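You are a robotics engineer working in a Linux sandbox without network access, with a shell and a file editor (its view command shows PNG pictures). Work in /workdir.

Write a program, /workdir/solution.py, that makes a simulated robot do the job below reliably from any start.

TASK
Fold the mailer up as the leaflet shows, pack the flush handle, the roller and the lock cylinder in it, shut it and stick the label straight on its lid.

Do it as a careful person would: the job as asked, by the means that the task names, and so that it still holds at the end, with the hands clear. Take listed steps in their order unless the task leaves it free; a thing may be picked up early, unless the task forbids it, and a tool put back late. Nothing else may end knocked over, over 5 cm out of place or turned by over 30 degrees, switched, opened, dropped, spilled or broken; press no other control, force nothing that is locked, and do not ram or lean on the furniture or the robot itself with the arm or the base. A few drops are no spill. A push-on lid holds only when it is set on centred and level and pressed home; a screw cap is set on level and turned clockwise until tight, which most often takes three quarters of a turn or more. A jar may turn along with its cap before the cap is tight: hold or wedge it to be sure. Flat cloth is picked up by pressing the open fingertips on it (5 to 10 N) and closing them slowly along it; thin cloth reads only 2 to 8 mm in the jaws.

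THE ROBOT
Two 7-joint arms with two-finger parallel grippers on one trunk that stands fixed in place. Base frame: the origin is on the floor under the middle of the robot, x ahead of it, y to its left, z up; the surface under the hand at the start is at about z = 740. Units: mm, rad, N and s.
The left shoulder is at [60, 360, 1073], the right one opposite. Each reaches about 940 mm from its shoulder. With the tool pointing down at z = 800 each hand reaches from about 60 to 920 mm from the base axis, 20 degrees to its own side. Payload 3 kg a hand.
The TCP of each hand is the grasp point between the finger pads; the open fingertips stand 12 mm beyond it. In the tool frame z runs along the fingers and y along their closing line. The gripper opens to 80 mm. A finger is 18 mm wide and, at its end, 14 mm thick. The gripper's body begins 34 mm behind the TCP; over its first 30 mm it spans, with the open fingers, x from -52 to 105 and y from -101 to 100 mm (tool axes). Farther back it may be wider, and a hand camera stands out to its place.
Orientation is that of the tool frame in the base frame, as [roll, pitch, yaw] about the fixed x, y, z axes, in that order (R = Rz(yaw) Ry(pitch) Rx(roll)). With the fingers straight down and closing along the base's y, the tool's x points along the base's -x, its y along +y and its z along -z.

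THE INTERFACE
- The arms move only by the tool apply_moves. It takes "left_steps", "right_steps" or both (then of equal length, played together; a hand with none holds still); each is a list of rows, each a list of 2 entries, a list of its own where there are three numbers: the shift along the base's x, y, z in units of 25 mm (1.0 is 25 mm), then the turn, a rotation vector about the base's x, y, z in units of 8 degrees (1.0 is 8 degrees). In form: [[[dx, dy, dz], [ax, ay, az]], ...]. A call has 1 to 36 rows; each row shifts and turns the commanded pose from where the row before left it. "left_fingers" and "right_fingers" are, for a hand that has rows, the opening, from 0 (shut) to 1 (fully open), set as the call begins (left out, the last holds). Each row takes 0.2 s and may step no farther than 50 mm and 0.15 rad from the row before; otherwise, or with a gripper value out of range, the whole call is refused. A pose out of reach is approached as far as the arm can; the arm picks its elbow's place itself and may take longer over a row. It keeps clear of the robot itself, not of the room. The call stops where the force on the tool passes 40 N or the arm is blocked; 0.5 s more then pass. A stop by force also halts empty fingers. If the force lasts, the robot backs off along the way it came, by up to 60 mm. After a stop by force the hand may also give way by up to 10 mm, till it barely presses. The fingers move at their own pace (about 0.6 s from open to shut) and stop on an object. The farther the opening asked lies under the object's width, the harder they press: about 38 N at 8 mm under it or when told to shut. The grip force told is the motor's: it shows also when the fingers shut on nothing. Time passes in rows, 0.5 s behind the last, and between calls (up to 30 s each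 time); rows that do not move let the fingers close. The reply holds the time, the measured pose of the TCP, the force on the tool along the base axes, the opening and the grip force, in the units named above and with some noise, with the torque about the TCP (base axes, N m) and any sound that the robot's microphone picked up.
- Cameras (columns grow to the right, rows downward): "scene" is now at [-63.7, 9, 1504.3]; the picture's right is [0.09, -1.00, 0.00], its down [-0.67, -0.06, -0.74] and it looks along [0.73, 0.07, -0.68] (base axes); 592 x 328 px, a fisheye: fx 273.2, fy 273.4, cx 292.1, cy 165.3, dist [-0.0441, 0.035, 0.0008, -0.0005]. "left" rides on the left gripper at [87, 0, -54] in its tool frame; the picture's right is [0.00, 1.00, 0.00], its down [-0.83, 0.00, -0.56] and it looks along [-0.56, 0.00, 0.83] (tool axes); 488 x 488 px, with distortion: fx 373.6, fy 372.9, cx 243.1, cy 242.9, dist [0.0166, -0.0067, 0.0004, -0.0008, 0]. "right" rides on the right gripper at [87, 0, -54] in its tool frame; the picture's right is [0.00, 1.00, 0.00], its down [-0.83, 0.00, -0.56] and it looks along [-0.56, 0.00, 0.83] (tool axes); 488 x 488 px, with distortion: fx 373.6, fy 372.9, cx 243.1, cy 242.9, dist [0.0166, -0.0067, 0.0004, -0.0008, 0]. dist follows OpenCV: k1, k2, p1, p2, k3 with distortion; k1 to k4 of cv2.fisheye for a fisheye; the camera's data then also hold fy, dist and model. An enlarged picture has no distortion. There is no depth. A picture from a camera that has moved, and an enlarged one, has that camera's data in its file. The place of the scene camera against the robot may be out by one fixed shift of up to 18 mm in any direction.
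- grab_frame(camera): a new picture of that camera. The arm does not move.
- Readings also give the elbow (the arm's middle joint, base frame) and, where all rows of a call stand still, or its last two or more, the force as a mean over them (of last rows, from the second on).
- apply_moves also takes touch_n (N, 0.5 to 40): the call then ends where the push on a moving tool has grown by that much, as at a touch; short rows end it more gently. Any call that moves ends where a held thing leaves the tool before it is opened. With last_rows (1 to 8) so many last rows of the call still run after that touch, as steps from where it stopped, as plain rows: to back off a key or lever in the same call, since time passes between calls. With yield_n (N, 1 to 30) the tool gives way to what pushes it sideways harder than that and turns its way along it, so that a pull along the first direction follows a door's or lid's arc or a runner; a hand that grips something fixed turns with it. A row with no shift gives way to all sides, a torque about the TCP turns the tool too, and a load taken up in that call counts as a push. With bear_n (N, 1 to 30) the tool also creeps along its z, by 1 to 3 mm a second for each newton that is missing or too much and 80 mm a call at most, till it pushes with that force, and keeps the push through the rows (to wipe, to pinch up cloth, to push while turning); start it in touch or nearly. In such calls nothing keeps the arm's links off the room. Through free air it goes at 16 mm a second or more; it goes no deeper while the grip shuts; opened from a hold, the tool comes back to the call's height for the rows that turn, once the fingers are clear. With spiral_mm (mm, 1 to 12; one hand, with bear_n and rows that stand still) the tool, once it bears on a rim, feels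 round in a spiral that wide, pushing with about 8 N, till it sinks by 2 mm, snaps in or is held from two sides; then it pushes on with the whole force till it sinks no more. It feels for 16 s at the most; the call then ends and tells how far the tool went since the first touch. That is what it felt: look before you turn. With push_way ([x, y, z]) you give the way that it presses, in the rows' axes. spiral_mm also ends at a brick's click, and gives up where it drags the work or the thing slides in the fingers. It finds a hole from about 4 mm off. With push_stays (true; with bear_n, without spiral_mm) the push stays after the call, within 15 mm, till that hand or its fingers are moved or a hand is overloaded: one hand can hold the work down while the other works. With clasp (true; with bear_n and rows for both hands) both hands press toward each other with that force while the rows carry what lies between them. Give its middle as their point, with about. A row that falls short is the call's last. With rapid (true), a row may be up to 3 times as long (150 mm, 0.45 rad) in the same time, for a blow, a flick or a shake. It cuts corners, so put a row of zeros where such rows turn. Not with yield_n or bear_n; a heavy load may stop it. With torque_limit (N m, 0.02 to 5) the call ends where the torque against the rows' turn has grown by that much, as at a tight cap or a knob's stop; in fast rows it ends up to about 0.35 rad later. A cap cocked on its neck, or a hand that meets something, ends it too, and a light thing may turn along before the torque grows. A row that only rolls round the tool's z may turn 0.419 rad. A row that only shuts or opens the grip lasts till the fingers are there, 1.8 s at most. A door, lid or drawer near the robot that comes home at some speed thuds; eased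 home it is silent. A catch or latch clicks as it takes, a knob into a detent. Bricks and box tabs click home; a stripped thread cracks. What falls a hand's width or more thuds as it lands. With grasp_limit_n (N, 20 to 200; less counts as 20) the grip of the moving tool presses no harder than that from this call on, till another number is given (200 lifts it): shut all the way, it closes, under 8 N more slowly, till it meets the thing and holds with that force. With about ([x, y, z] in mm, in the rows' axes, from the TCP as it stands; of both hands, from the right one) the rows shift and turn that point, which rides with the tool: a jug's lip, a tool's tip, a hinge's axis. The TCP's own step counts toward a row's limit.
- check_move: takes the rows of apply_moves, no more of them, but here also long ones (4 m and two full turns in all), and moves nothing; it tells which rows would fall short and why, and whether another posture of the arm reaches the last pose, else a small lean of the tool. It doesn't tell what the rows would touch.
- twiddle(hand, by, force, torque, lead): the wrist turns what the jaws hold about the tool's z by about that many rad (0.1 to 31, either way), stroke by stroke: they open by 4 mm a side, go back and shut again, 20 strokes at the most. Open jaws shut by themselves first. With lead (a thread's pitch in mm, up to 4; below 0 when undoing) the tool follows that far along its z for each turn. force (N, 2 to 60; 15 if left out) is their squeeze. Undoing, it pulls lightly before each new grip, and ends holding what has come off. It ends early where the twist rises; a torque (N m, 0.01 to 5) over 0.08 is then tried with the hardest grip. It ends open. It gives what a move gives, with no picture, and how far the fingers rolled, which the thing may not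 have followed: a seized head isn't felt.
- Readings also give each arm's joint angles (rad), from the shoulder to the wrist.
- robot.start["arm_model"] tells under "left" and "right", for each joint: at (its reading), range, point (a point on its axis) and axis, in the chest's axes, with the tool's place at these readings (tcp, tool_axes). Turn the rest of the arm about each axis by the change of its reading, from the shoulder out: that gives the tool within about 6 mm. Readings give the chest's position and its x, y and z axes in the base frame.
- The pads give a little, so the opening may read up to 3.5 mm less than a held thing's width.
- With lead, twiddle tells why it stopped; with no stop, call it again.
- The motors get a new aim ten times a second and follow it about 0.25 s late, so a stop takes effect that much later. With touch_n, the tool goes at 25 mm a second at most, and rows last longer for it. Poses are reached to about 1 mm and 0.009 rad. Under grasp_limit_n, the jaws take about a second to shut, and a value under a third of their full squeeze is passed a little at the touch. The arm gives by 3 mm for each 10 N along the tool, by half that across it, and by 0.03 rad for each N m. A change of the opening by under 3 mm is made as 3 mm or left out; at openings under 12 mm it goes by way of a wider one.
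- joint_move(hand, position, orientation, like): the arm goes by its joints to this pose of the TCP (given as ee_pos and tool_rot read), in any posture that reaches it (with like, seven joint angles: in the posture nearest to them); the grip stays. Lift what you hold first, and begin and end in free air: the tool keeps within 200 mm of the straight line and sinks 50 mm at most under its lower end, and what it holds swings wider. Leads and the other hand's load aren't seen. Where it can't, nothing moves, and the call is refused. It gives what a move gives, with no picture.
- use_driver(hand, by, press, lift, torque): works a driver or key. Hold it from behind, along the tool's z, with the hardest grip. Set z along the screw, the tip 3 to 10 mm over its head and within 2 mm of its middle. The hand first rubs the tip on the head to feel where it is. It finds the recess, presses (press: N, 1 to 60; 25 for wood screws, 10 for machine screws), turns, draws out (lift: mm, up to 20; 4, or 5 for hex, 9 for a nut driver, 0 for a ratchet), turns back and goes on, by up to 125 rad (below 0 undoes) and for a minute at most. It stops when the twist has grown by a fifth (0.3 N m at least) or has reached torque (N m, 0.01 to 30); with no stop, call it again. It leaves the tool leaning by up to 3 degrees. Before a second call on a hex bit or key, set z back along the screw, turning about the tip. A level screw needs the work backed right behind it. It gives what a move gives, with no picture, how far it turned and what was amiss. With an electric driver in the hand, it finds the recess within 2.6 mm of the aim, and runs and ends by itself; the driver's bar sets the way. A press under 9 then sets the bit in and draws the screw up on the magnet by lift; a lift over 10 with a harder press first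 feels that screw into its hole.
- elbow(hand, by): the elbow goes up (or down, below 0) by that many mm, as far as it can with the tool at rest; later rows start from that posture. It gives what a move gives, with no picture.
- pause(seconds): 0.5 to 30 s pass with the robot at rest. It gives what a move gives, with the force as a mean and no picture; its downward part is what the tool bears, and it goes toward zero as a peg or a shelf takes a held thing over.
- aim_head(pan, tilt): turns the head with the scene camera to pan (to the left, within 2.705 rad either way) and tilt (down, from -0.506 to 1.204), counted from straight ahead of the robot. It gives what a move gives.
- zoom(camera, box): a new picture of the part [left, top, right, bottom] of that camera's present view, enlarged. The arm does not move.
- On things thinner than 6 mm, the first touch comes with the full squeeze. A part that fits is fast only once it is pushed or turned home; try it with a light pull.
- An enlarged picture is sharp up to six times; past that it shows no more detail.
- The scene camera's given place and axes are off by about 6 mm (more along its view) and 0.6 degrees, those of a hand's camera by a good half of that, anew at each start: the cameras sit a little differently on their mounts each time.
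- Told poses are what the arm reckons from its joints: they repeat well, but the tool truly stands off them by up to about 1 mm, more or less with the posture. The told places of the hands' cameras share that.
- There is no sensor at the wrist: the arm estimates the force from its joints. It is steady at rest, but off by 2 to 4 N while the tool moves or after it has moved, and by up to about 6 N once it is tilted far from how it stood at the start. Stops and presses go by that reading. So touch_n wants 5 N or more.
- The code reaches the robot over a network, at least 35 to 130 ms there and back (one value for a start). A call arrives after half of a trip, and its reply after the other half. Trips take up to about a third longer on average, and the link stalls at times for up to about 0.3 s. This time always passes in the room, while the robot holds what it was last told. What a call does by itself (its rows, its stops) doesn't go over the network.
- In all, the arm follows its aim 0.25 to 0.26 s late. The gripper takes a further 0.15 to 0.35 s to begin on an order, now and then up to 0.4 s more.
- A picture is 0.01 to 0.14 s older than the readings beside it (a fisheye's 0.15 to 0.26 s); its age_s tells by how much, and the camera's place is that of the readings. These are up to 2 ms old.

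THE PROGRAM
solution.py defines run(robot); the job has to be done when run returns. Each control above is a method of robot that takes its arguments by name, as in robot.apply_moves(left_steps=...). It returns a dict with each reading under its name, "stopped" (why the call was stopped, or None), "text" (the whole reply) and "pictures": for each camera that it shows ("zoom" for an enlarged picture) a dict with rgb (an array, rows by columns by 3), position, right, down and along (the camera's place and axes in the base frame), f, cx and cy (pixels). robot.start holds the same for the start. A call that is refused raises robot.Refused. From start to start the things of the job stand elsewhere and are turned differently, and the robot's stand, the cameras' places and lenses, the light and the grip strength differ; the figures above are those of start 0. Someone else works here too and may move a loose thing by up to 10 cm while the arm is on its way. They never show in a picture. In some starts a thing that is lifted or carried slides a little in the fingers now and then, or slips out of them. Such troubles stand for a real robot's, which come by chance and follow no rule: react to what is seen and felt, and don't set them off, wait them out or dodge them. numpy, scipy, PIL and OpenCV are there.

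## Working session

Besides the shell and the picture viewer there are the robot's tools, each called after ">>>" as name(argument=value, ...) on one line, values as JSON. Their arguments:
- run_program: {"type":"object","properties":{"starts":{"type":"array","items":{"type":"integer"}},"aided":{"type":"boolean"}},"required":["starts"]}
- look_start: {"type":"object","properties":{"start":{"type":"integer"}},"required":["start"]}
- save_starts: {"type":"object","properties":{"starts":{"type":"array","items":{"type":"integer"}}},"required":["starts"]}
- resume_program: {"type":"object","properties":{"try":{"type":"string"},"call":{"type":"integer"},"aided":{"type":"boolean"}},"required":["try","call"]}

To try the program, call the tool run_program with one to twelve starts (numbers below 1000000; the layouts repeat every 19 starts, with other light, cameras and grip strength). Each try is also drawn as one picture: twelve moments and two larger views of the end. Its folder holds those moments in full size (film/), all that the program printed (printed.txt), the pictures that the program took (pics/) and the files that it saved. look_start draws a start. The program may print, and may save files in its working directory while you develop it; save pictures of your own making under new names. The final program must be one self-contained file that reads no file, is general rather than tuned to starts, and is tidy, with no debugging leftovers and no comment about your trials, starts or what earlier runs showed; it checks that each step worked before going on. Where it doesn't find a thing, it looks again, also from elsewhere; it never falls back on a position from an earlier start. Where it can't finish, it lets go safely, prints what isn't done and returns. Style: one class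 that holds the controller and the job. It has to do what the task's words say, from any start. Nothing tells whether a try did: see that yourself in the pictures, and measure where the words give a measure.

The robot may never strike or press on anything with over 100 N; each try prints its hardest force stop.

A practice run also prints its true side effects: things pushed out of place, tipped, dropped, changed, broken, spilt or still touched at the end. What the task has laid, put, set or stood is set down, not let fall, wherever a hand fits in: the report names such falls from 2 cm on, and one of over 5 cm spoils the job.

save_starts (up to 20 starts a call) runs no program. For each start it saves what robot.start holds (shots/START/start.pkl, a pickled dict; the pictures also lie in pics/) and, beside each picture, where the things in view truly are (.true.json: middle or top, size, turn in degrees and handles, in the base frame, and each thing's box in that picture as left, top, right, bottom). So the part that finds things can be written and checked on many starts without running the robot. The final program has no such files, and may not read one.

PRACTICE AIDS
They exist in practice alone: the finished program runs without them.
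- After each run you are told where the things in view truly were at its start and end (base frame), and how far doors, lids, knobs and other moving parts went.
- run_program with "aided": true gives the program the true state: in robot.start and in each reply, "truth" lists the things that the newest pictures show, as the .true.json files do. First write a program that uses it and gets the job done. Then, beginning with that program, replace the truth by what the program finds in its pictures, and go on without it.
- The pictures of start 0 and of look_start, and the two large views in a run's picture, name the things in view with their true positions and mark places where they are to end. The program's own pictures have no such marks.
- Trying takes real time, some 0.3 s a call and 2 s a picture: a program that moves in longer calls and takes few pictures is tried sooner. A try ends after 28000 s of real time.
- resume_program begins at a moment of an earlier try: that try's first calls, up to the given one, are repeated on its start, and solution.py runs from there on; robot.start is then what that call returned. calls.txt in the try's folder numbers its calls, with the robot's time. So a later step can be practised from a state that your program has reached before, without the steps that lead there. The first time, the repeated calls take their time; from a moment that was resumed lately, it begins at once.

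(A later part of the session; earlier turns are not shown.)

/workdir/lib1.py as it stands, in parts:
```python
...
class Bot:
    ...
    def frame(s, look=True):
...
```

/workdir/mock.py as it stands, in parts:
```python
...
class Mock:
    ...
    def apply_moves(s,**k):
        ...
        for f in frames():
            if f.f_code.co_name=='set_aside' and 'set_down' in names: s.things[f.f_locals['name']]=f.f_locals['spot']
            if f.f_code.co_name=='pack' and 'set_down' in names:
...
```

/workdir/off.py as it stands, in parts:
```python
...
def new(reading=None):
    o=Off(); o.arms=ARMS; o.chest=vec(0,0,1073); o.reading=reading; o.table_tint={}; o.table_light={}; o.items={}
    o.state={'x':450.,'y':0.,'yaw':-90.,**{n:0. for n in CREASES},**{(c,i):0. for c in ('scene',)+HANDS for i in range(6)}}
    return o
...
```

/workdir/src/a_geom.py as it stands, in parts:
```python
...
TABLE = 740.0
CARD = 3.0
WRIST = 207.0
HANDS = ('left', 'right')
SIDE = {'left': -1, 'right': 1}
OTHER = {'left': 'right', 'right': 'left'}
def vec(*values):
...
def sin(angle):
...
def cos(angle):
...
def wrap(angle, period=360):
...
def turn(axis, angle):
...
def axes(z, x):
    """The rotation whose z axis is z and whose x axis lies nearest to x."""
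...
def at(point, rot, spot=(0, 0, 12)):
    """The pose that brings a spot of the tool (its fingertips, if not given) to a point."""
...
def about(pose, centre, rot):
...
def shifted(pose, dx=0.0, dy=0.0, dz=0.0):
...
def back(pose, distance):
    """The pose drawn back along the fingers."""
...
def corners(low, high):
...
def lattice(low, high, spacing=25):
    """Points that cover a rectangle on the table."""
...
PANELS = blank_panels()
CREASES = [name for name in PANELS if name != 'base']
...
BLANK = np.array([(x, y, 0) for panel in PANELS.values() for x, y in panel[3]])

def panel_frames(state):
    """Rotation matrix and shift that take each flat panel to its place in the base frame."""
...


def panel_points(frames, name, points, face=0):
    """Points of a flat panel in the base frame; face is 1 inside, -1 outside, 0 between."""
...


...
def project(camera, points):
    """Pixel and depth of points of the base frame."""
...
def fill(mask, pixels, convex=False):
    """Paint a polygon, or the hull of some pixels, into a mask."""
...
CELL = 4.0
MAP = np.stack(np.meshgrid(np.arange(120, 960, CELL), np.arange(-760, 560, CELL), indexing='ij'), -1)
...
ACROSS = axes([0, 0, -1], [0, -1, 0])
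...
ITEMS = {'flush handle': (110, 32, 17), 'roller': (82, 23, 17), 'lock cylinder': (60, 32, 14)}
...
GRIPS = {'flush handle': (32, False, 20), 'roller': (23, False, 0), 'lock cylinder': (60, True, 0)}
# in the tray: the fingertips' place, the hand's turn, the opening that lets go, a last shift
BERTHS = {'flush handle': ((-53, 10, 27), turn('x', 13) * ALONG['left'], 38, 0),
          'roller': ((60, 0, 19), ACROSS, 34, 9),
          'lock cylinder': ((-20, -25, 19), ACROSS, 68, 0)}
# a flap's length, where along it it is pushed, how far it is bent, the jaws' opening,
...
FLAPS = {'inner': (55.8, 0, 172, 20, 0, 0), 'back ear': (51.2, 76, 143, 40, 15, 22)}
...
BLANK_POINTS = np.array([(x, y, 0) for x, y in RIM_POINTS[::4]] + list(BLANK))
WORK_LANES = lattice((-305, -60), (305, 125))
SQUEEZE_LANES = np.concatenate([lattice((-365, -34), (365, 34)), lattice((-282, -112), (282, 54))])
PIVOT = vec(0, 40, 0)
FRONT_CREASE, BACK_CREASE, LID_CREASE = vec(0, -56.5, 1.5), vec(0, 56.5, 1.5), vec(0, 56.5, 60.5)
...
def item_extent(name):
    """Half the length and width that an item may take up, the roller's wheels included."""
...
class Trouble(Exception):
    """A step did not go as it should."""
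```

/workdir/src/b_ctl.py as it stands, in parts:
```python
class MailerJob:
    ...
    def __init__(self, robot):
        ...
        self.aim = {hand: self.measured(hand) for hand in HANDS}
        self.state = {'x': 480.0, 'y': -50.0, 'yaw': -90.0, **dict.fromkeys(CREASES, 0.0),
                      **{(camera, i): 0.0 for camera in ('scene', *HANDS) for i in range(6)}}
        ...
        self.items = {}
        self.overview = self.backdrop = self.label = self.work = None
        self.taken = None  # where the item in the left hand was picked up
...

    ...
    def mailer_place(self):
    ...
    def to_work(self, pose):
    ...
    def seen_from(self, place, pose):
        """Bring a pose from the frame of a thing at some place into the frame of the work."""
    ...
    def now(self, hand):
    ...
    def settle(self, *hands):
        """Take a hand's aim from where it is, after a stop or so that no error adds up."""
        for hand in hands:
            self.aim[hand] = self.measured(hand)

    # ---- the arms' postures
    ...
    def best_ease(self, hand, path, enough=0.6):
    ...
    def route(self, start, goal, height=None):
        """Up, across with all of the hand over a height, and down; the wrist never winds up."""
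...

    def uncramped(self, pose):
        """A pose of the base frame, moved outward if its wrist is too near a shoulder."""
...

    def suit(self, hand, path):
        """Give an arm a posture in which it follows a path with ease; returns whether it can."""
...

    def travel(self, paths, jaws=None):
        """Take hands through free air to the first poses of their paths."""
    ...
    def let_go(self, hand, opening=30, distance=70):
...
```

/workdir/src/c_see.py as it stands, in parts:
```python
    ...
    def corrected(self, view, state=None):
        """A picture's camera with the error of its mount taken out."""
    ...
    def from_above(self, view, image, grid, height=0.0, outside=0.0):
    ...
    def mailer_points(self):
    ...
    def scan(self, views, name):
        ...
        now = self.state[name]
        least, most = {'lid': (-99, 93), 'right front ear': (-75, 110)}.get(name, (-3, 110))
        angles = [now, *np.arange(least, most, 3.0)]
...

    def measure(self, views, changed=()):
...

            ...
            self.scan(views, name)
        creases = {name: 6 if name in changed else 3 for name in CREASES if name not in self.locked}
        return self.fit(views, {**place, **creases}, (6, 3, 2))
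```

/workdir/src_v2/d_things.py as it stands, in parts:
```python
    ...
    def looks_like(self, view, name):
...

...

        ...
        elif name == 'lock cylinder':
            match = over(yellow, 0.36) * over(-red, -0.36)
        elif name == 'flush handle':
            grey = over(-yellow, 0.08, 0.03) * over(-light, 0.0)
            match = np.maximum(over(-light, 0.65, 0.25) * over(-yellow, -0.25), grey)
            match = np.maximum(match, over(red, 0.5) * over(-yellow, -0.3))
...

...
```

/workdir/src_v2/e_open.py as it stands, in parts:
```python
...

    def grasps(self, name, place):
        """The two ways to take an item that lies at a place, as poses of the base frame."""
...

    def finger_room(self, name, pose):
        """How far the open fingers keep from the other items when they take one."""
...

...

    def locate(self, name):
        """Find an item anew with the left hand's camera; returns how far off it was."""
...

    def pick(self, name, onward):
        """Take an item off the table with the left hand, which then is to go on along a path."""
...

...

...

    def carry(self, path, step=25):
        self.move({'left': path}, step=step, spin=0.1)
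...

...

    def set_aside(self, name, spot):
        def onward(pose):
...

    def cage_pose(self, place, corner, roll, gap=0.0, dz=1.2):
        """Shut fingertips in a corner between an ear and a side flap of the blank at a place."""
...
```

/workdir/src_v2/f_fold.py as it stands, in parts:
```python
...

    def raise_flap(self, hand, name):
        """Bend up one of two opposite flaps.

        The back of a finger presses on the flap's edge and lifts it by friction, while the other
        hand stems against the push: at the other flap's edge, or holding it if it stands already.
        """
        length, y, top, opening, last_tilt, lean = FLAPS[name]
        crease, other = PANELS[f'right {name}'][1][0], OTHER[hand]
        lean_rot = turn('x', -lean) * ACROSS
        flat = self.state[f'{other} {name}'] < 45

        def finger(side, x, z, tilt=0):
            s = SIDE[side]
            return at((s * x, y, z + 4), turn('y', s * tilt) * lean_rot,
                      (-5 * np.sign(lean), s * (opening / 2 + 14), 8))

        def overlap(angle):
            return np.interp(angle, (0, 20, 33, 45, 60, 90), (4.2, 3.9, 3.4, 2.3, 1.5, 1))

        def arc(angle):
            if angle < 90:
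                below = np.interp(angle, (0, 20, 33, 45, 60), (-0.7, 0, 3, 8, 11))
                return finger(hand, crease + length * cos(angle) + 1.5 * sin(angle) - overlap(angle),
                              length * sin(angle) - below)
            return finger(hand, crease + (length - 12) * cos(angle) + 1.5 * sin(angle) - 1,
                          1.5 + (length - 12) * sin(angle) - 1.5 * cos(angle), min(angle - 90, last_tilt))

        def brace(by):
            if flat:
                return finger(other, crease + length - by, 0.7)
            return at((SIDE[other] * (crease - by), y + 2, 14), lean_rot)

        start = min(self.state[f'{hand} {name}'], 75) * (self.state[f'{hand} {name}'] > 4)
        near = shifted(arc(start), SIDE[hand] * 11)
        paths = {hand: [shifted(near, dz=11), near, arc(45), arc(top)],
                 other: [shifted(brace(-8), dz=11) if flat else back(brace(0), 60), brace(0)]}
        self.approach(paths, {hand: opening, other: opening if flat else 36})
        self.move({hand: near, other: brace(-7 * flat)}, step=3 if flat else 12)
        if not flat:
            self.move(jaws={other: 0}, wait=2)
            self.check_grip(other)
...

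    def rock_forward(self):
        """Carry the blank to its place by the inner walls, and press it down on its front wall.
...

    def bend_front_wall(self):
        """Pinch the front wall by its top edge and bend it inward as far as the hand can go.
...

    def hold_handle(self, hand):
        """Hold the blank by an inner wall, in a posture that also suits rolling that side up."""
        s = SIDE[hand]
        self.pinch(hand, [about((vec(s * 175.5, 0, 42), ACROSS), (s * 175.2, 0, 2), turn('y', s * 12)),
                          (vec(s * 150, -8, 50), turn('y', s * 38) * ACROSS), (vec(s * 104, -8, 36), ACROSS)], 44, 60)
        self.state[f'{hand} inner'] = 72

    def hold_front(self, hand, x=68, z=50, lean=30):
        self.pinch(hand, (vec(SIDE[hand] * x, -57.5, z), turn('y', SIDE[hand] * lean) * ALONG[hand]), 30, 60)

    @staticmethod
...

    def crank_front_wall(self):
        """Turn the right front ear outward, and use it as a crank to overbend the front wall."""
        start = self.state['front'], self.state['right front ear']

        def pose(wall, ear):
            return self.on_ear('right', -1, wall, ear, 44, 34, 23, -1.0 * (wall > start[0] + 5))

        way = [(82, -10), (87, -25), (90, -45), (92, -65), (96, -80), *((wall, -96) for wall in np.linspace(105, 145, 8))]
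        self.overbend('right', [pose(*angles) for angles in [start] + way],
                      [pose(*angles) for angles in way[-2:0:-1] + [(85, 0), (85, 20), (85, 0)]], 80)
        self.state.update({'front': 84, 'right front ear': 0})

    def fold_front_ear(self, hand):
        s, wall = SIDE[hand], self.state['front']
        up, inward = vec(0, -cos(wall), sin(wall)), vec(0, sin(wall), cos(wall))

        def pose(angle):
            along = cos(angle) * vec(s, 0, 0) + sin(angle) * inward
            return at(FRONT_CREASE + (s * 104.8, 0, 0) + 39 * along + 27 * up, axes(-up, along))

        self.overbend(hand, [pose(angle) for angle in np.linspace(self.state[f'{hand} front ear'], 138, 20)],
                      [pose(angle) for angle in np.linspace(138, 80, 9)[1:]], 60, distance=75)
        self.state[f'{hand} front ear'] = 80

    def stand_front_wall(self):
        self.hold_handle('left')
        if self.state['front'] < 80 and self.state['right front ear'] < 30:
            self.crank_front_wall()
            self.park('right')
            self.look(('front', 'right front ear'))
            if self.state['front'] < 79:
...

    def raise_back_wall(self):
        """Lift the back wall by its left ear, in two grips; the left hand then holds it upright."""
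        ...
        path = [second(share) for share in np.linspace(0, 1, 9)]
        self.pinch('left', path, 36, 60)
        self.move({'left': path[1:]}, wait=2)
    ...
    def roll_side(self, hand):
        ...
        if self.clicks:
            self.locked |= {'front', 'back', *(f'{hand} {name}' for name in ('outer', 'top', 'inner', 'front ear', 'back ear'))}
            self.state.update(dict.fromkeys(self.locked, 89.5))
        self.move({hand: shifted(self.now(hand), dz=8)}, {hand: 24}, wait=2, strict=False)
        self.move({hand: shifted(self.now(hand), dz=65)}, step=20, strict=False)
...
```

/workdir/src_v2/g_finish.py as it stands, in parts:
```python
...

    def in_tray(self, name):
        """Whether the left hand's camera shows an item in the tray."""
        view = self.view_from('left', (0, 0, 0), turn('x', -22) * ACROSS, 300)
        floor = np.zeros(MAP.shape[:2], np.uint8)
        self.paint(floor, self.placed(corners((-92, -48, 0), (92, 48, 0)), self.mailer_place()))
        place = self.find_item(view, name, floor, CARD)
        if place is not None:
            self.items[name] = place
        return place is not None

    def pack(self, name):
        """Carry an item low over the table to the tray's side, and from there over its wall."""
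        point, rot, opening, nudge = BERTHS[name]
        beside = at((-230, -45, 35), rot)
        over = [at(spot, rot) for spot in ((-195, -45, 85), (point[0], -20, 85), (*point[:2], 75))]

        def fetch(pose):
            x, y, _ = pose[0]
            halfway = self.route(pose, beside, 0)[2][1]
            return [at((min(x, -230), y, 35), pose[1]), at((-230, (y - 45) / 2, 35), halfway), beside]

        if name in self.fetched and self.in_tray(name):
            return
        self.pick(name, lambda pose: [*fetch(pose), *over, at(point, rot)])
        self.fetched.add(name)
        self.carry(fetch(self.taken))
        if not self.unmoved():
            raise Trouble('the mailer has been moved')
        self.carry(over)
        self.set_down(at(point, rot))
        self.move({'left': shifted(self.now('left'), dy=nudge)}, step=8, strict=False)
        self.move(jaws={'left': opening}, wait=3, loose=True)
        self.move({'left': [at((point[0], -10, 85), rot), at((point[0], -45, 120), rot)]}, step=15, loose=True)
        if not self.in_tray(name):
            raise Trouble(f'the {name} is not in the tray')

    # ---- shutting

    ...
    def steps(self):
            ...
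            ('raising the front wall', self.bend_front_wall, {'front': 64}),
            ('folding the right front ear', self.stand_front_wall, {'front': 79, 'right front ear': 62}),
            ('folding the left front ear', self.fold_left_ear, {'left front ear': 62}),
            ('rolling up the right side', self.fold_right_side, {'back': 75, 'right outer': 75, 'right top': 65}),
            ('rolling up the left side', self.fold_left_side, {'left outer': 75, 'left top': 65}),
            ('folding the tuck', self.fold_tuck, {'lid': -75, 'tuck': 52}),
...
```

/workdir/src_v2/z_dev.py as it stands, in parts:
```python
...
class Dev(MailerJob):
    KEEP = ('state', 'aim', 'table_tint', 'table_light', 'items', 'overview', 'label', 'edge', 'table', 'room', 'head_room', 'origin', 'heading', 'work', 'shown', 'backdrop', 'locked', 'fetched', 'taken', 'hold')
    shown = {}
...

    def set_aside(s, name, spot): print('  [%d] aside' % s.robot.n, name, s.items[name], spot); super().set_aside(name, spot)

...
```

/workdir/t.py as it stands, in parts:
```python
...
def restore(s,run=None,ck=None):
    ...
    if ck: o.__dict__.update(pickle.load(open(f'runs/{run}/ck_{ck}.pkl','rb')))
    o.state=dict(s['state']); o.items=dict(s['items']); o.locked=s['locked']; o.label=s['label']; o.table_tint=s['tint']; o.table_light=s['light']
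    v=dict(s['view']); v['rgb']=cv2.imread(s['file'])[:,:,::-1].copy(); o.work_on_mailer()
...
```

```bash
cd /workdir; cat > ed.py <<'E'
import glob
def rep(old,new,count=1):
    hits=[f for f in sorted(glob.glob('/workdir/src/*.py')) if old in open(f).read()]
    assert len(hits)==1 and open(hits[0]).read().count(old)==count,(hits,old[:60])
    s=open(hits[0]).read(); open(hits[0],'w').write(s.replace(old,new))
def block(start,end,new):
    hits=[f for f in sorted(glob.glob('/workdir/src/[a-g]*.py')) if start in open(f).read()]
    assert len(hits)==1,(hits,start)
    s=open(hits[0]).read(); i=s.index(start); j=s.index(end,i+1) if end else len(s)
    open(hits[0],'w').write(s[:i]+new+s[j:])
E
python3 - <<'E'
from ed import *
# items' colours
rep("match = np.maximum(over(-light, 0.65, 0.25) * over(-yellow, -0.25), grey)","match = np.maximum(over(-light, 0.65, 0.25) * over(-yellow, -0.04, 0.05), grey)")
rep("match = over(yellow, 0.36) * over(-red, -0.36)","match = np.maximum(over(yellow, 0.36), over(light, 0.35) * over(yellow, 0.1, 0.05)) * over(-red, -0.36)")
# lanes
rep("WORK_LANES = lattice((-305, -60), (305, 125))","WORK_LANES = lattice((-305, -60), (305, 148))")
rep("lattice((-282, -112), (282, 54))])","lattice((-282, -112), (282, 128))])")
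# flaps in two stages
block("    def raise_flap(self","    def rock_forward",'''    def raise_flap(self, hand, name):
        """Bend up one of two opposite flaps.

        The back of a finger presses on the flap's edge and lifts it by friction, while the other
        hand stems against the push: at the other flap's edge, or holding it if it stands already.
        Once the flap stays a little off the table, the finger goes under it for the rest.
        """
        length, y, top, opening, last_tilt, lean = FLAPS[name]
        crease, other = PANELS[f'right {name}'][1][0], OTHER[hand]
        lean_rot = turn('x', -lean) * ACROSS
        flat = self.state[f'{other} {name}'] < 45

        def finger(side, x, z, tilt=0):
            s = SIDE[side]
            return at((s * x, y, z + 4), turn('y', s * tilt) * lean_rot,
                      (-5 * np.sign(lean), s * (opening / 2 + 14), 8))

        def overlap(angle):
            return np.interp(angle, (0, 20, 33, 45, 60, 90), (4.2, 3.9, 3.4, 2.3, 1.5, 1))

        def arc(angle):
            if angle < 90:
                return finger(hand, crease + length * cos(angle) + 1.5 * sin(angle) - overlap(angle),
                              max(length * sin(angle) - np.interp(angle, (45, 60), (8, 11)), 0.7))
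            return finger(hand, crease + (length - 12) * cos(angle) + 1.5 * sin(angle) - 1,
                          1.5 + (length - 12) * sin(angle) - 1.5 * cos(angle), min(angle - 90, last_tilt))

        def strut(angle):
            return finger(hand, crease + (length - 4.2) * cos(angle), 0.7 + (length - 4.2) * sin(angle))

        def brace(by):
            if flat:
                return finger(other, crease + length - by, 0.7)
            return at((SIDE[other] * (crease - by), y + 2, 14), lean_rot)

        start = np.clip(self.state[f'{hand} {name}'], 10, 75)
        near = shifted(arc(start), SIDE[hand] * 12)
        paths = {hand: [shifted(near, dz=11), near, arc(45), arc(top)],
                 other: [shifted(brace(-8), dz=11) if flat else back(brace(0), 60), brace(0)]}
        self.approach(paths, {hand: opening, other: opening if flat else 36})
        self.move({hand: near, other: brace(-7 * flat)}, step=3 if flat else 12)
        if not flat:
            self.move(jaws={other: 0}, wait=2)
            self.check_grip(other)
        if start < 12:
            self.move({hand: strut(0), other: brace(4.2)}, step=3, wait=1)
            self.move({hand: [strut(angle) for angle in (8, 16, 24, 32)]}, step=4, wait=1)
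            self.move({hand: [shifted(near, dz=22), near], other: brace(0)}, step=6)
        for angles, step, wait in (((10,), 3, 1), ((20, 26, 33, 39, 45, 52, 60, 75, 90), 4, 0),
                                   (np.linspace(90, top, 8)[1:], 8, 50), (np.linspace(top, 100, 5)[1:], 12, 0)):
            angles = np.maximum(angles, start)
            self.move({hand: [arc(angle) for angle in angles], other: [brace(overlap(angle)) for angle in angles]},
                      step=step, wait=wait)
        self.state.update({f'{hand} {name}': 88, **({f'{hand} top': 6} if name == 'inner' else {})})
        self.move({hand: [finger(hand, crease + 12, length), finger(hand, crease + 20, 100)]}, step=12)
        self.let_go(other, max(opening, 24), 70)

''')
# front wall
block("    def bend_front_wall(self","    def hold_handle",'''    def far_hand(self):
        """The hand whose arm is less cramped at the mailer's front."""
        return 'left' if self.state['y'] < 0 else 'right'

    def bend_front_wall(self):
        """Pinch the front wall by its top edge and bend it inward as far as the hand can go."""
        hand = self.far_hand()
        x = -SIDE[hand] * np.clip(100 - abs(self.state['y']), 30, 70)

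        def pose(angle):
            up = vec(0, -cos(angle), sin(angle))
            return at(FRONT_CREASE + (x, 0, 0) + 40.5 * up, axes(-up, (SIDE[hand], 0, 0)))

        self.overbend(hand, [pose(angle) for angle in np.linspace(max(self.state['front'], 55), 126, 12)],
                      [pose(angle) for angle in np.linspace(126, 76, 8)[1:]], 120, distance=35)
        self.state['front'] = 74

''')
block("    def hold_handle(self","    def hold_front",'''    def hold_handle(self, hand):
        """Hold the blank down by an inner wall, in a posture that also suits rolling that side up."""
        s = SIDE[hand]
        grip = about((vec(s * 175.5, 0, 42), ACROSS), (s * 175.2, 0, 2), turn('y', s * 12))
        self.pinch(hand, [about(grip, BACK_CREASE, turn('x', -self.state['tilt'])),
                          (vec(s * 150, -8, 50), turn('y', s * 38) * ACROSS), (vec(s * 104, -8, 36), ACROSS)], 44, 60)
        self.move({hand: grip}, step=8)
        self.state.update({f'{hand} inner': 72, 'back': self.state['back'] + self.state['tilt'], 'tilt': 0})

''')
block("    def crank_front_wall(self","    def raise_back_wall",'''    def crank_front_wall(self):
        """Turn a front ear outward, and use it as a crank to overbend the front wall."""
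        hand = self.far_hand()
        start = min(self.state['front'] + 16, 88), self.state[f'{hand} front ear']

        def pose(wall, ear):
            return self.on_ear(hand, -1, wall, ear, 44, 37, 16, -1.0 * (wall > 90))

        way = [(92, -20), (95, -45), (99, -70), *((wall, -96) for wall in np.linspace(105, 145, 8))]
        self.hold_handle(OTHER[hand])
        self.overbend(hand, [pose(*angles) for angles in [start] + way],
                      [pose(*angles) for angles in way[-2::-1] + [(87, 0), (87, 20), (87, 0)]], 80, 46, 35)
        self.state.update({'front': 84, f'{hand} front ear': 0})
        self.let_go(OTHER[hand], 44, 60)

    def fold_front_ear(self, hand):
        s, wall = SIDE[hand], self.state['front']
        up, inward = vec(0, -cos(wall), sin(wall)), vec(0, sin(wall), cos(wall))

        def pose(angle):
            along = cos(angle) * vec(s, 0, 0) + sin(angle) * inward
            return at(FRONT_CREASE + (s * 104.8, 0, 0) + 39 * along + 27 * up, axes(-up, along))

        self.hold_handle(OTHER[hand])
        self.overbend(hand, [pose(angle) for angle in np.linspace(self.state[f'{hand} front ear'], 138, 20)],
                      [pose(angle) for angle in np.linspace(138, 80, 9)[1:]], 60, distance=50)
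        self.state[f'{hand} front ear'] = 80
        self.let_go(OTHER[hand], 44, 60)

''')
rep("self.pinch('left', path, 36, 60)","self.pinch('left', path, 36, 35)")
rep("""            ('folding the right front ear', self.stand_front_wall, {'front': 79, 'right front ear': 62}),
            ('folding the left front ear', self.fold_left_ear, {'left front ear': 62}),
            ('rolling up the right side', self.fold_right_side, {'back': 75, 'right outer': 75, 'right top': 65}),
""","""            ('standing the front wall upright', self.crank_front_wall,
             {'front': 79, 'left front ear': -40, 'right front ear': -40}),
            *((f'folding the {hand} front ear', partial(self.fold_front_ear, hand), {f'{hand} front ear': 62})
              for hand in HANDS),
            ('rolling up the right side', self.fold_right_side,
             {'tilt': -5, 'back': 75, 'right outer': 75, 'right top': 65}),
""")
rep("""{'lid': (-99, 93), 'right front ear': (-75, 110)}.get(name, (-3, 110))""",
    """(-75, 110) if 'front ear' in name else {'lid': (-99, 93), 'tilt': (0, 40)}.get(name, (-3, 110))""")
rep("""        creases = {name: 6 if name in changed else 3 for name in CREASES if name not in self.locked}
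        return self.fit(views, {**place, **creases}, (6, 3, 2))""",
"""        creases = {name: 3 for name in CREASES if name not in self.locked}
        return self.fit(views, {**place, **creases, **dict.fromkeys(changed, 6)}, (6, 3, 2))""")
rep("self.state = {'x': 480.0, 'y': -50.0, 'yaw': -90.0, **dict","self.state = {'x': 480.0, 'y': -50.0, 'yaw': -90.0, 'tilt': 0.0, **dict")
rep("""            self.state.update(dict.fromkeys(self.locked, 89.5))
""","""            self.state.update(dict.fromkeys(self.locked, 89.5), tilt=0)
""")
rep("self.locked |= {'front', 'back', *","self.locked |= {'tilt', 'front', 'back', *")
block("def panel_frames(state)","def panel_points",'''def hinged(frame, crease, axis, angle):
    """A frame (rotation matrix, shift) turned about a level line through a point of its own."""
    cross = np.array([[0, 0, axis[1]], [0, 0, -axis[0]], [-axis[1], axis[0], 0]], float)
    rot, crease = np.eye(3) + sin(angle) * cross + (1 - cos(angle)) * cross @ cross, vec(*crease, 0)
    return frame[0] @ rot, frame[1] + frame[0] @ (crease - rot @ crease)


def panel_frames(state):
    """The frames that take each flat panel to its place in the base frame.

    The lid's weight can tilt the base up about the back wall's crease, so that wall's
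    angle counts from the table.
    """
    c, s = cos(state['yaw']), sin(state['yaw'])
    level = np.array([[c, -s, 0], [s, c, 0], [0, 0, 1]]), vec(state['x'], state['y'], TABLE + CARD / 2)
    frames = {'base': hinged(level, *PANELS['back'][1:3], -state['tilt'])}
    for name in CREASES:
        parent, crease, axis, _ = PANELS[name]
        frames[name] = hinged(level if name == 'back' else frames[parent], crease, axis, state[name])
    return frames


''')
rep("""        for hand in hands:
            self.move({hand: back(self.now(hand), 60)}, step=15, strict=False, loose=True)""",
"""        for hand in hands:
            if self.now(hand)[0][2] < self.mailer_points()[:, 2].max() - TABLE + 25:
                self.move({hand: back(self.now(hand), 50)}, step=15, strict=False, loose=True)""")
E
sed -i "s/'yaw':-90.,\*\*/'yaw':-90.,'tilt':0.,**/" off.py; sed -i "s/o.state=dict(s\['state'\])/o.state={'tilt':0.,**s['state']}/" t.py; grep -n tilt src/z_dev.py | cut -c1-160; cat b5.py; cat b2.py
```

```text
78:        if 'mailer' in T: out.update(x=T['mailer']['centre'][0], y=T['mailer']['centre'][1], yaw=T['mailer']['yaw'], tilt=T['mailer']['tilt'])
91:        print('  [%d] %s true:' % (s.robot.n, tag), loc, t.get('yaw'), t.get('tilt'), ' '.join('%s=%d' % (short(n), round(t[n])) for n in CREASES if n in t a
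106:                print('  [%d] look %.2f moved%s err%s' % (s.robot.n, s.share, vec(*[wrap(t.get(k, s.state[k]) - before[k]) for k in ('x', 'y', 'yaw')]), np.
123:        print('  [%d] in_tray' % s.robot.n, name, r, s.seen_from(s.items[name], (vec(0, 0, 0), ACROSS))[0][:2] if r else '', t and (s.to_work((vec(*t['centr
128:        print('  [%d] label' % s.robot.n, height, r, t and (t['centre'], t['yaw'], t['tilt'], 'rel %.0f' % wrap(t['yaw'] - s.true_state().get('yaw', 0))), '
from t import *
import collections
res=collections.defaultdict(list); bad=[]
for run in sys.argv[1:]:
  for k in sorted(glob.glob(f'runs/{run}_start*')):
    r=k[5:]; ck=sorted(glob.glob(k+'/ck_*.pkl'))[-1].split('ck_')[1][:-4]; cnt=collections.Counter()
    for S in seen(r):
        w=S['where']; cam=S['view']['camera']
        if not(('locate' in w and cam=='left') or 'in_tray' in w or 'table_picture' in w) or S['label'] is None: continue
        o,v=restore(S,r,ck)
        for name in ITEMS:
            t=S['truth'].get(name)
            if not t: continue
            c=vec(*t['centre']); tray=c[2]>749.5
            if tray!=('in_tray' in w): continue
            if cam=='left' and not tray and np.linalg.norm(c[:2]-S['reading']['left_ee_pos'][:2])>40: continue
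            key=(name,cam,tray); cnt[key]+=1
            if cnt[key]>(5 if cam=='left' and not tray else 1): continue
            o.items.setdefault(name,vec(*c[:2],0))
            p=o.find_item(v,name,np.linalg.norm(MAP-c[:2],axis=-1)<130 if not tray else np.linalg.norm(MAP-o.mailer_place()[:2],axis=-1)<70,3*tray)
            e=None if p is None else np.r_[turn('z',-t['yaw']).apply([*(p[:2]-c[:2]),0])[:2],wrap(p[2]-t['yaw'],180)]
            res[key].append(e)
            if e is None or np.abs(e).max()>6: bad.append((S['file'],name,e))
for k,v in sorted(res.items()):
    e=np.array([x for x in v if x is not None]).reshape(-1,3); print(k,len(v),'none',len(v)-len(e),'rms',np.sqrt((e**2).mean(0)),'max',np.abs(e).max(0) if len(e) else '')
for b in bad: print(b)
for k,v in sorted(res.items()):
    if k[1]=='left': print(k,np.array([x[1] for x in v if x is not None]).round())
from t import *
ims=[]
for k,ck in ((1,'100'),(4,'02'),(6,'02'),(7,'02'),(9,'02'),(10,'02')):
    S=[s for s in seen(f'090_start{k}') if 'find_things' in s['where'] and s['view'].get('model')=='fisheye'][0]
    o,v=restore(S,f'090_start{k}',ck)
    im=o.from_above(v,v['rgb'][:,:,::-1].copy(),MAP)
    im=cv2.resize(im,None,fx=2,fy=2)
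    def dr(m,c):
        cs=cv2.findContours(cv2.resize(np.uint8(m),None,fx=2,fy=2,interpolation=0),cv2.RETR_LIST,cv2.CHAIN_APPROX_NONE)[0]; cv2.drawContours(im,cs,-1,c,1)
    dr(o.room>0,(0,255,0))
    for P,c in ((BLANK_POINTS,(255,0,0)),(WORK_LANES,(0,0,255))):
        for p in o.cells(o.placed(P,o.work))*2: cv2.circle(im,(int(p[0]),int(p[1])),1,c,-1)
    im=im[::-1,::-1].copy(); cv2.putText(im,str(k),(10,30),0,1,(0,255,255),2); ims.append(im)
cv2.imwrite('v/a.png',np.vstack([np.hstack(ims[i:i+2]) for i in (0,2,4)]))
```

```bash
cd /workdir; python3 - <<'E'
from ed import *
block("    def uncramped(self","    def suit(self",'''    def from_shoulder(self, hand, pose):
        """The way from a shoulder to the wrist, for a pose of the base frame."""
        return back(pose, WRIST)[0] - self.chest - self.arms[hand]['point'][0]

    def uncramped(self, pose):
        """A pose of the base frame, moved outward if its wrist is too near a shoulder."""
        way = min((self.from_shoulder(hand, pose) for hand in HANDS), key=np.linalg.norm)
        level = np.linalg.norm(way[:2])
        lack = max(np.sqrt(max(340 ** 2 - way[2] ** 2, 0)) - level, 0)
        return shifted(pose, *(way[:2] * lack / level))

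''')
block("    def grasps(self","    def finger_room",'''    def grasps(self, name, place, lean=0):
        """The two ways to take an item at a place, in the base frame, the easier for the wrist first."""
        _, lengthwise, offset = GRIPS[name]
        poses = []
        for half in (0, 180):
            camera = turn('z', place[2] + half + 90 * lengthwise).apply([1, 0, 0])
            poses.append(at(vec(*place[:2], TABLE + 5 + lean / 18) + offset * camera,
                            axes(sin(lean) * camera - (0, 0, cos(lean)), camera)))
        return sorted(poses, key=lambda pose: pose[1].apply([1, 0, 0]) @ vec(1, -0.4, 0))

''')
block("    def finger_room","    def locate(self",'''    def grasp_room(self, name, pose):
        """How far the hand that takes an item keeps from the other things."""
        half = min(GRIPS[name][0] + 16, 80) / 2
        fingers = pose[0] + pose[1].apply([(x, s * y, 0) for x in (-10, 0, 10)
                                          for y in (half, half + 8, half + 16) for s in (-1, 1)])
        gaps = [self.hand_room(pose)]
        for other, place in self.items.items():
            if other != name:
                local = turn('z', -place[2]).apply(fingers - (*place[:2], 0))[:, :2]
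                gaps.append((np.abs(local) - item_extent(other)).max(1).min())
        return min(gaps)

    def item_room(self, field, name, place):
        x, y = item_extent(name)
        return self.least(field, self.placed([(u, v, 0) for u in (-x, 0, x) for v in (-y, y)], place))

    def cramped(self, name):
        """Whether an item lies too near the shoulder for an upright hand."""
        return np.linalg.norm(self.from_shoulder('left', self.grasps(name, self.items[name])[0])) < 325

    def clear_way(self, way, work):
        """Move aside the items that lie where the blank or the hands will pass."""
        taken = np.zeros(MAP.shape[:2], np.uint8)
        for place in way + list(np.linspace(way[-1], vec(*work[:2], way[-1][2] + wrap(work[2] - way[-1][2])), 6)):
            self.paint(taken, self.placed(BLANK, place))
        self.paint(taken, self.placed(corners((-295, -25, 0), (295, 25, 0)), way[-1]))
        for low, high in (((-300, -45), (300, 30)), ((-215, 0), (215, 190)), ((-150, -215), (150, 0))):
            self.paint(taken, self.placed(corners((*low, 0), (*high, 0)), work))
        self.off_way = CELL * cv2.distanceTransform(1 - taken, cv2.DIST_L2, 5)

        def handiness(name):
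            room = max(self.grasp_room(name, pose) for pose in self.grasps(name, self.items[name]))
            return min(room, 10) + 0.01 * self.items[name][0]

        for _ in range(2 * len(ITEMS)):
            blocking = [name for name, place in self.items.items() if self.item_room(self.off_way, name, place) < 10]
            if not blocking:
                return
            self.set_aside(max(blocking, key=handiness))
        raise Trouble('items are still in the way of the blank')

    def spare_place(self, name, lean):
        """A place for an item that is out of the way and easy to take it from."""
        def spine(item, place):
            return self.placed([(u * item_extent(item)[0], 0, 0) for u in (-1, 0, 1)], place)

        def worth(place):
            off_way = self.item_room(self.off_way, name, place)
            if min(off_way, self.item_room(self.room, name, place) + 6) < 14:
                return -np.inf
            poses = [self.grasps(name, place, angle)[0] for angle in (0, lean)]
            stretches = [np.linalg.norm(self.from_shoulder('left', pose)) for pose in poses]
            gap = np.linalg.norm(spine(name, place)[:, None] - others, axis=-1).min()
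            return (8 * min(self.grasp_room(name, poses[0]), 12) + 8 * min(gap, 75) + 3 * min(off_way, 30)
                    - 5 * max(390 - min(stretches), max(stretches) - 670, 0)
                    - 0.2 * np.linalg.norm(place[:2] - self.items[name][:2]))

        others = np.concatenate([spine(*item) for item in self.items.items() if item[0] != name])
        return max((vec(x, y, yaw) for x in np.arange(self.edge + 40, 800, 20)
                    for y in np.arange(self.work[1], 460, 15) for yaw in range(0, 180, 30)), key=worth)

''')
block("    def pick(self","    def carry(self",'''    def pick(self, name, onward, lean=0):
        """Take an item off the table with the left hand, which then is to go on along a path."""
        width = GRIPS[name][0]
        opening = min(width + 16, 80)

        def path(pose):
            return [back(pose, 100), pose, *onward(pose)]

        def nearest():
            return min(map(self.to_work, self.grasps(name, self.items[name], lean)),
                       key=lambda pose: (pose[1] * self.now('left')[1].inv()).magnitude())

        for _ in range(6):
            grasp = max(self.grasps(name, self.items[name], lean), key=lambda pose: (
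                min(self.grasp_room(name, pose), 2) + 10 * self.best_ease('left', path(self.to_work(pose)))))
            self.travel({'left': path(self.to_work(grasp))}, {'left': opening})
            if self.locate(name) > 15:
                continue
            self.move({'left': back(nearest(), 40)})
            if self.locate(name) > 5:
                continue
            pose = nearest()
            self.move({'left': back(pose, 20)}, step=20)
            if self.move({'left': pose}, step=8, strict=False):
                self.move(jaws={'left': 0}, wait=3)
                if abs(self.opening('left') - width) < 3 or abs(self.opening('left') - 2 * item_extent(name)[1]) < 9:
                    self.taken = pose
                    return self.carry([shifted(pose, dz=30)], 15)
            self.let_go('left', opening, 60)
        raise Trouble(f'the {name} could not be taken')

''')
block("    def set_aside(self","    def cage_pose",'''    def set_aside(self, name):
        lean = 35 * self.cramped(name)
        place = self.spare_place(name, lean)
        goal = self.to_work(self.grasps(name, place, lean)[0])

        def onward(pose):
            return self.route(shifted(pose, dz=30), shifted(goal, dz=30), 28)

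        self.pick(name, onward, lean)
        self.carry(onward(self.taken))
        self.set_down(shifted(goal, dz=1))
        self.items[name] = place
        self.let_go('left', min(GRIPS[name][0] + 16, 80), 95)
        self.locate(name)

''')
block("    def in_tray(self","    # ---- shutting",'''    def in_tray(self, name):
        """Whether the left hand's camera shows a good part of an item in the tray."""
        view = self.view_from('left', (0, 0, 0), turn('x', -22) * ACROSS, 300)
        floor = self.placed(lattice((-100, -52), (100, 52), 2), self.mailer_place())[None, :, :2]
        area = 4 * self.from_above(view, self.looks_like(view, name) * ~view['hidden'], floor, 12).sum()
        return area > 0.3 * ITEMS[name][0] * ITEMS[name][1]

    def pack(self, name):
        """Carry an item low over the table to the tray's side, and from there over its wall."""
        point, rot, opening, nudge = BERTHS[name]
        beside = at((-230, -45, 35), rot)
        over = [at(spot, rot) for spot in ((-195, -45, 85), (point[0], -20, 85), (*point[:2], 75))]

        def fetch(pose):
            x, y, _ = pose[0]
            x = min(x, -230) if y > -100 else x
            halfway = self.route(pose, beside, 0)[2][1]
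            return [at((x, y, 35), pose[1]), at(((x - 230) / 2, (y - 45) / 2, 35), halfway), beside]

        if name in self.fetched and self.in_tray(name):
            return
        if self.cramped(name):
            self.set_aside(name)
        self.pick(name, lambda pose: [*fetch(pose), *over, at(point, rot)])
        self.fetched.add(name)
        self.carry(fetch(self.taken))
        if not self.unmoved():
            raise Trouble('the mailer has been moved')
        self.carry(over)
        self.set_down(at(point, rot))
        self.move({'left': shifted(self.now('left'), dy=nudge)}, step=8, strict=False)
        self.move(jaws={'left': opening}, wait=3, loose=True)
        self.move({'left': [at((point[0], -10, 85), rot), at((point[0], -45, 120), rot)]}, step=15, loose=True)
        if not self.in_tray(name):
            raise Trouble(f'the {name} is not in the tray')

''')
rep("self.overview = self.backdrop = self.label = self.work = None","self.overview = self.backdrop = self.label = self.work = self.off_way = None")
rep("""((-53, 10, 27), turn('x', 13)""","""((-53, 8, 25.5), turn('x', 12)""")
rep("((-20, -25, 19), ACROSS, 68, 0)","((-20, -28, 19), ACROSS, 68, 0)")
rep("'head_room', 'origin'","'head_room', 'off_way', 'origin'")
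rep("""    def set_aside(s, name, spot): print('  [%d] aside' % s.robot.n, name, s.items[name], spot); super().set_aside(name, spot)""",
"""    def spare_place(s, name, lean):
        s.spot = super().spare_place(name, lean); print('  [%d] aside' % s.robot.n, name, s.items[name], s.spot, lean); return s.spot""")
rep("""name, r, s.seen_from(s.items[name], (vec(0, 0, 0), ACROSS))[0][:2] if r else '', t and""","""name, r, t and""")
E
sed -i "s/f.f_locals\['spot'\]/f.f_locals['place']/" mock.py
cat > b6.py <<'E'
from t import *
# in_tray areas on saved pictures
for k in sorted(glob.glob(f'runs/{sys.argv[1]}_start*')):
    r=k[5:]
    for S in seen(r):
        if 'in_tray' not in S['where']: continue
        o,v=restore(S)
        floor = o.placed(lattice((-100, -52), (100, 52), 2), o.mailer_place())[None, :, :2]
        print(S['file'],[(n[:2],round(4*o.from_above(v,o.looks_like(v,n)*~v['hidden'],floor,12).sum()/ITEMS[n][0]/ITEMS[n][1],2), n in S['truth'] and S['truth'][n]['centre'][2]>749.5) for n in ITEMS])
E
python3 b6.py 090; python3 b5.py 090 2>&1 | tail -20
```

```text
runs/090_start4/pics/506_left.png [('fl', np.float32(1.08), True), ('ro', np.float32(0.09), False), ('lo', np.float32(0.11), False)]
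runs/090_start4/pics/514_left.png [('fl', np.float32(1.06), True), ('ro', np.float32(0.09), False), ('lo', np.float32(0.1), False)]
runs/090_start4/pics/553_left.png [('fl', np.float32(1.07), True), ('ro', np.float32(0.07), False), ('lo', np.float32(0.07), False)]
runs/090_start4/pics/589_left.png [('fl', np.float32(1.08), True), ('ro', np.float32(0.08), False), ('lo', np.float32(0.07), False)]
runs/090_start8/pics/497_left.png [('fl', np.float32(1.09), True), ('ro', np.float32(0.05), False), ('lo', np.float32(0.09), False)]
runs/090_start8/pics/504_left.png [('fl', np.float32(1.08), True), ('ro', np.float32(0.06), False), ('lo', np.float32(0.11), False)]
runs/090_start8/pics/540_left.png [('fl', np.float32(1.1), True), ('ro', np.float32(0.05), False), ('lo', np.float32(0.09), False)]
runs/090_start8/pics/577_left.png [('fl', np.float32(1.1), True), ('ro', np.float32(0.05), False), ('lo', np.float32(0.09), False)]
('flush handle', 'left', np.False_) 31 none 0 rms [3.28 0.93 0.32] max [11.92  2.39  0.52]
('flush handle', 'left', np.True_) 2 none 0 rms [0.58 4.49 0.48] max [0.66 5.02 0.67]
('flush handle', 'scene', np.False_) 12 none 0 rms [1.76 2.2  0.56] max [2.85 3.72 1.1 ]
('lock cylinder', 'left', np.False_) 35 none 1 rms [1.   4.38 0.86] max [2.46 6.14 3.05]
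('lock cylinder', 'scene', np.False_) 12 none 0 rms [1.78 3.52 1.36] max [3.06 5.64 3.57]
('roller', 'left', np.False_) 29 none 0 rms [1.78 4.12 0.38] max [4.16 5.36 1.17]
('roller', 'scene', np.False_) 12 none 0 rms [3.82 3.32 0.94] max [6.12 7.89 2.03]
('runs/090_start0/pics/026_zoom.png', 'roller', array([-2.91,  7.89, -2.03]))
('runs/090_start0/pics/061_left.png', 'lock cylinder', None)
('runs/090_start3/pics/031_zoom.png', 'roller', array([-6.12, -0.29, -0.75]))
('runs/090_start6/pics/071_left.png', 'flush handle', array([9.86, 1.41, 0.24]))
('runs/090_start9/pics/035_left.png', 'flush handle', array([-11.92,  -2.16,   0.4 ]))
('runs/090_start9/pics/077_left.png', 'lock cylinder', array([-0.11,  6.14, -0.05]))
('flush handle', 'left', np.False_) [ 1.  1.  1.  1.  1. -0.  0.  1. -0.  1.  1.  0. -1. -0.  0.  0.  0. -0. -0. -1.  2.  1.  0. -1. -1.  0.  1.  1. -2. -2. -0.]
('flush handle', 'left', np.True_) [ 5. -4.]
('lock cylinder', 'left', np.False_) [4. 4. 4. 5. 4. 5. 5. 5. 6. 4. 4. 5. 4. 5. 6. 5. 5. 6. 3. 5. 5. 4. 4. 5. 4. 0. 0. 1. 3. 4. 4. 5. 6. 4.]
('roller', 'left', np.False_) [5. 3. 3. 4. 4. 5. 5. 5. 5. 5. 3. 3. 3. 3. 3. 3. 3. 5. 5. 5. 4. 4. 5. 4. 3. 3. 4. 5. 5.]
```

```bash
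cd /workdir; cat > b4.py <<'E'
from t import *
ims=[]
for a in sys.argv[1:]:
    run,f,name=a.split(':'); name=[n for n in ITEMS if n.startswith(name)][0]
    S=[s for s in seen(run) if s['file'].split('/')[-1]>=f and s['view']['camera']=='left'][0]
    o,v=restore(S); t=S['truth'][name]; L,W,H=ITEMS[name]
    im=v['rgb'][:,:,::-1].copy()
    box=corners((-L/2,-W/2,0),(L/2,W/2,H))
    P=project(o.corrected(v),o.placed(box,(*t['centre'][:2],t['yaw'])))[0]
    for p in P: cv2.circle(im,(int(p[0]),int(p[1])),2,(255,0,0),-1)
    q=o.find_item(v,name,np.linalg.norm(MAP-t['centre'][:2],axis=-1)<130)
    if q is not None:
        for p in project(o.corrected(v),o.placed(box,q))[0]: cv2.circle(im,(int(p[0]),int(p[1])),2,(0,0,255),-1)
    m=cv2.cvtColor(np.uint8(255*o.looks_like(v,name)),cv2.COLOR_GRAY2BGR); m[v['hidden'],0]=128
    c=P.mean(0).astype(int).clip(170,318)
    ims.append(np.vstack([x[c[1]-170:c[1]+170,c[0]-170:c[0]+170] for x in (im,m)]))
cv2.imwrite('v/a.png',np.hstack(ims))
E
python3 b4.py 090_start6:071:fl 090_start9:035:fl 090_start0:061:lo 090_start9:077:lo
```

```text
(no output)
```

View /workdir/v/a.png

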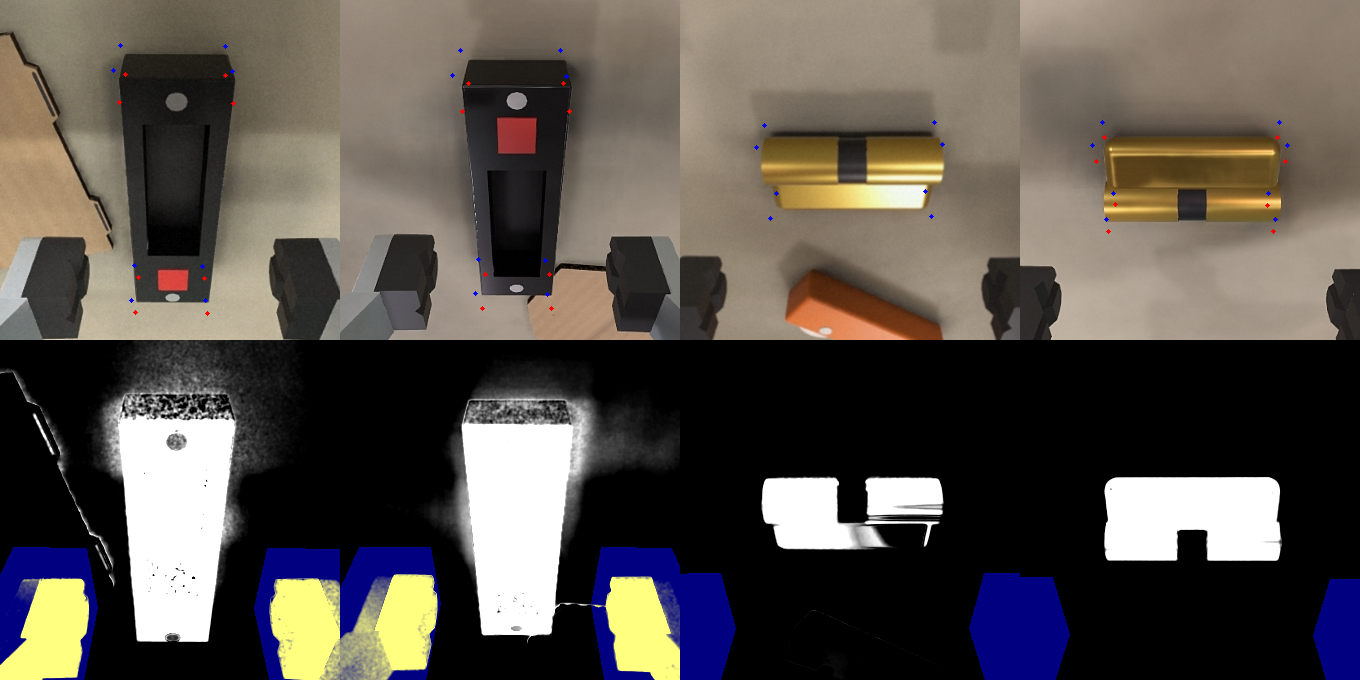

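```bash
cd /workdir; cat > b7.py <<'E'
from t import *
def get(run,f):
    S=[s for s in seen(run) if s['file'].split('/')[-1]>=f and s['view']['camera']=='left'][0]
    o,v=restore(S); c=v['chroma']-np.r_[o.table_tint['left'],o.table_light['left']]; return o,v,c,S
for run,f,name in (('090_start6','071','flush handle'),('090_start9','035','flush handle'),('090_start4','506','flush handle'),('090_start8','497','flush handle')):
    o,v,c,S=get(run,f); t=S['truth'][name]
    m=np.zeros(c.shape[:2],np.uint8); z=t['centre'][2]-748.5
    fill(m,project(o.corrected(v),o.placed(corners((-54,-15,z),(54,15,z+16)),(*t['centre'][:2],t['yaw'])))[0],True)
    ring=(cv2.dilate(m,np.ones((61,61)))>0)&(cv2.dilate(m,np.ones((15,15)))==0)&~v['hidden']
    d=(m>0)&(c[...,1]>0)&(c[...,2]<-0.6)
    print(run,'inside yellowish',d.sum(),np.percentile(c[d],[10,50,90],axis=0).T.round(2).tolist() if d.sum() else '','ring light',np.percentile(c[ring][:,2],[1,5,20,50,99]), 'yellow of darkest',np.percentile(c[ring&(c[...,2]<np.percentile(c[ring][:,2],5))][:,1],[5,50,95]))
o,v,c,S=get('090_start0','061'); b=(c[...,2]>0.3)&~v['hidden']; print(b.sum(),np.percentile(c[b],[5,50,95],axis=0).T)
E
python3 b7.py
```

```text
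090_start6 inside yellowish 3238 [[0.0, 0.03, 0.06], [0.02, 0.05, 0.09], [-1.76, -1.62, -0.83]] ring light [-0.81 -0.69 -0.59 -0.39  0.05] yellow of darkest [-0.01  0.03  0.19]
090_start9 inside yellowish 2935 [[0.01, 0.03, 0.05], [0.02, 0.04, 0.07], [-1.71, -1.66, -0.69]] ring light [-1.28 -0.89 -0.5  -0.34 -0.05] yellow of darkest [-0.07  0.01  0.31]
090_start4 inside yellowish 843 [[0.11, 0.16, 0.18], [0.05, 0.16, 0.21], [-1.86, -1.55, -1.34]] ring light [-2.39 -1.99 -1.36 -1.05 -0.46] yellow of darkest [0.21 0.37 0.46]
090_start8 inside yellowish 698 [[0.07, 0.15, 0.18], [0.03, 0.15, 0.2], [-1.54, -1.14, -1.01]] ring light [-2.21 -1.73 -1.02 -0.68 -0.15] yellow of darkest [0.18 0.32 0.46]
2102 [[-0.11 -0.08  0.01]
 [-0.1   0.06  0.41]
 [ 0.32  0.43  0.44]]
```

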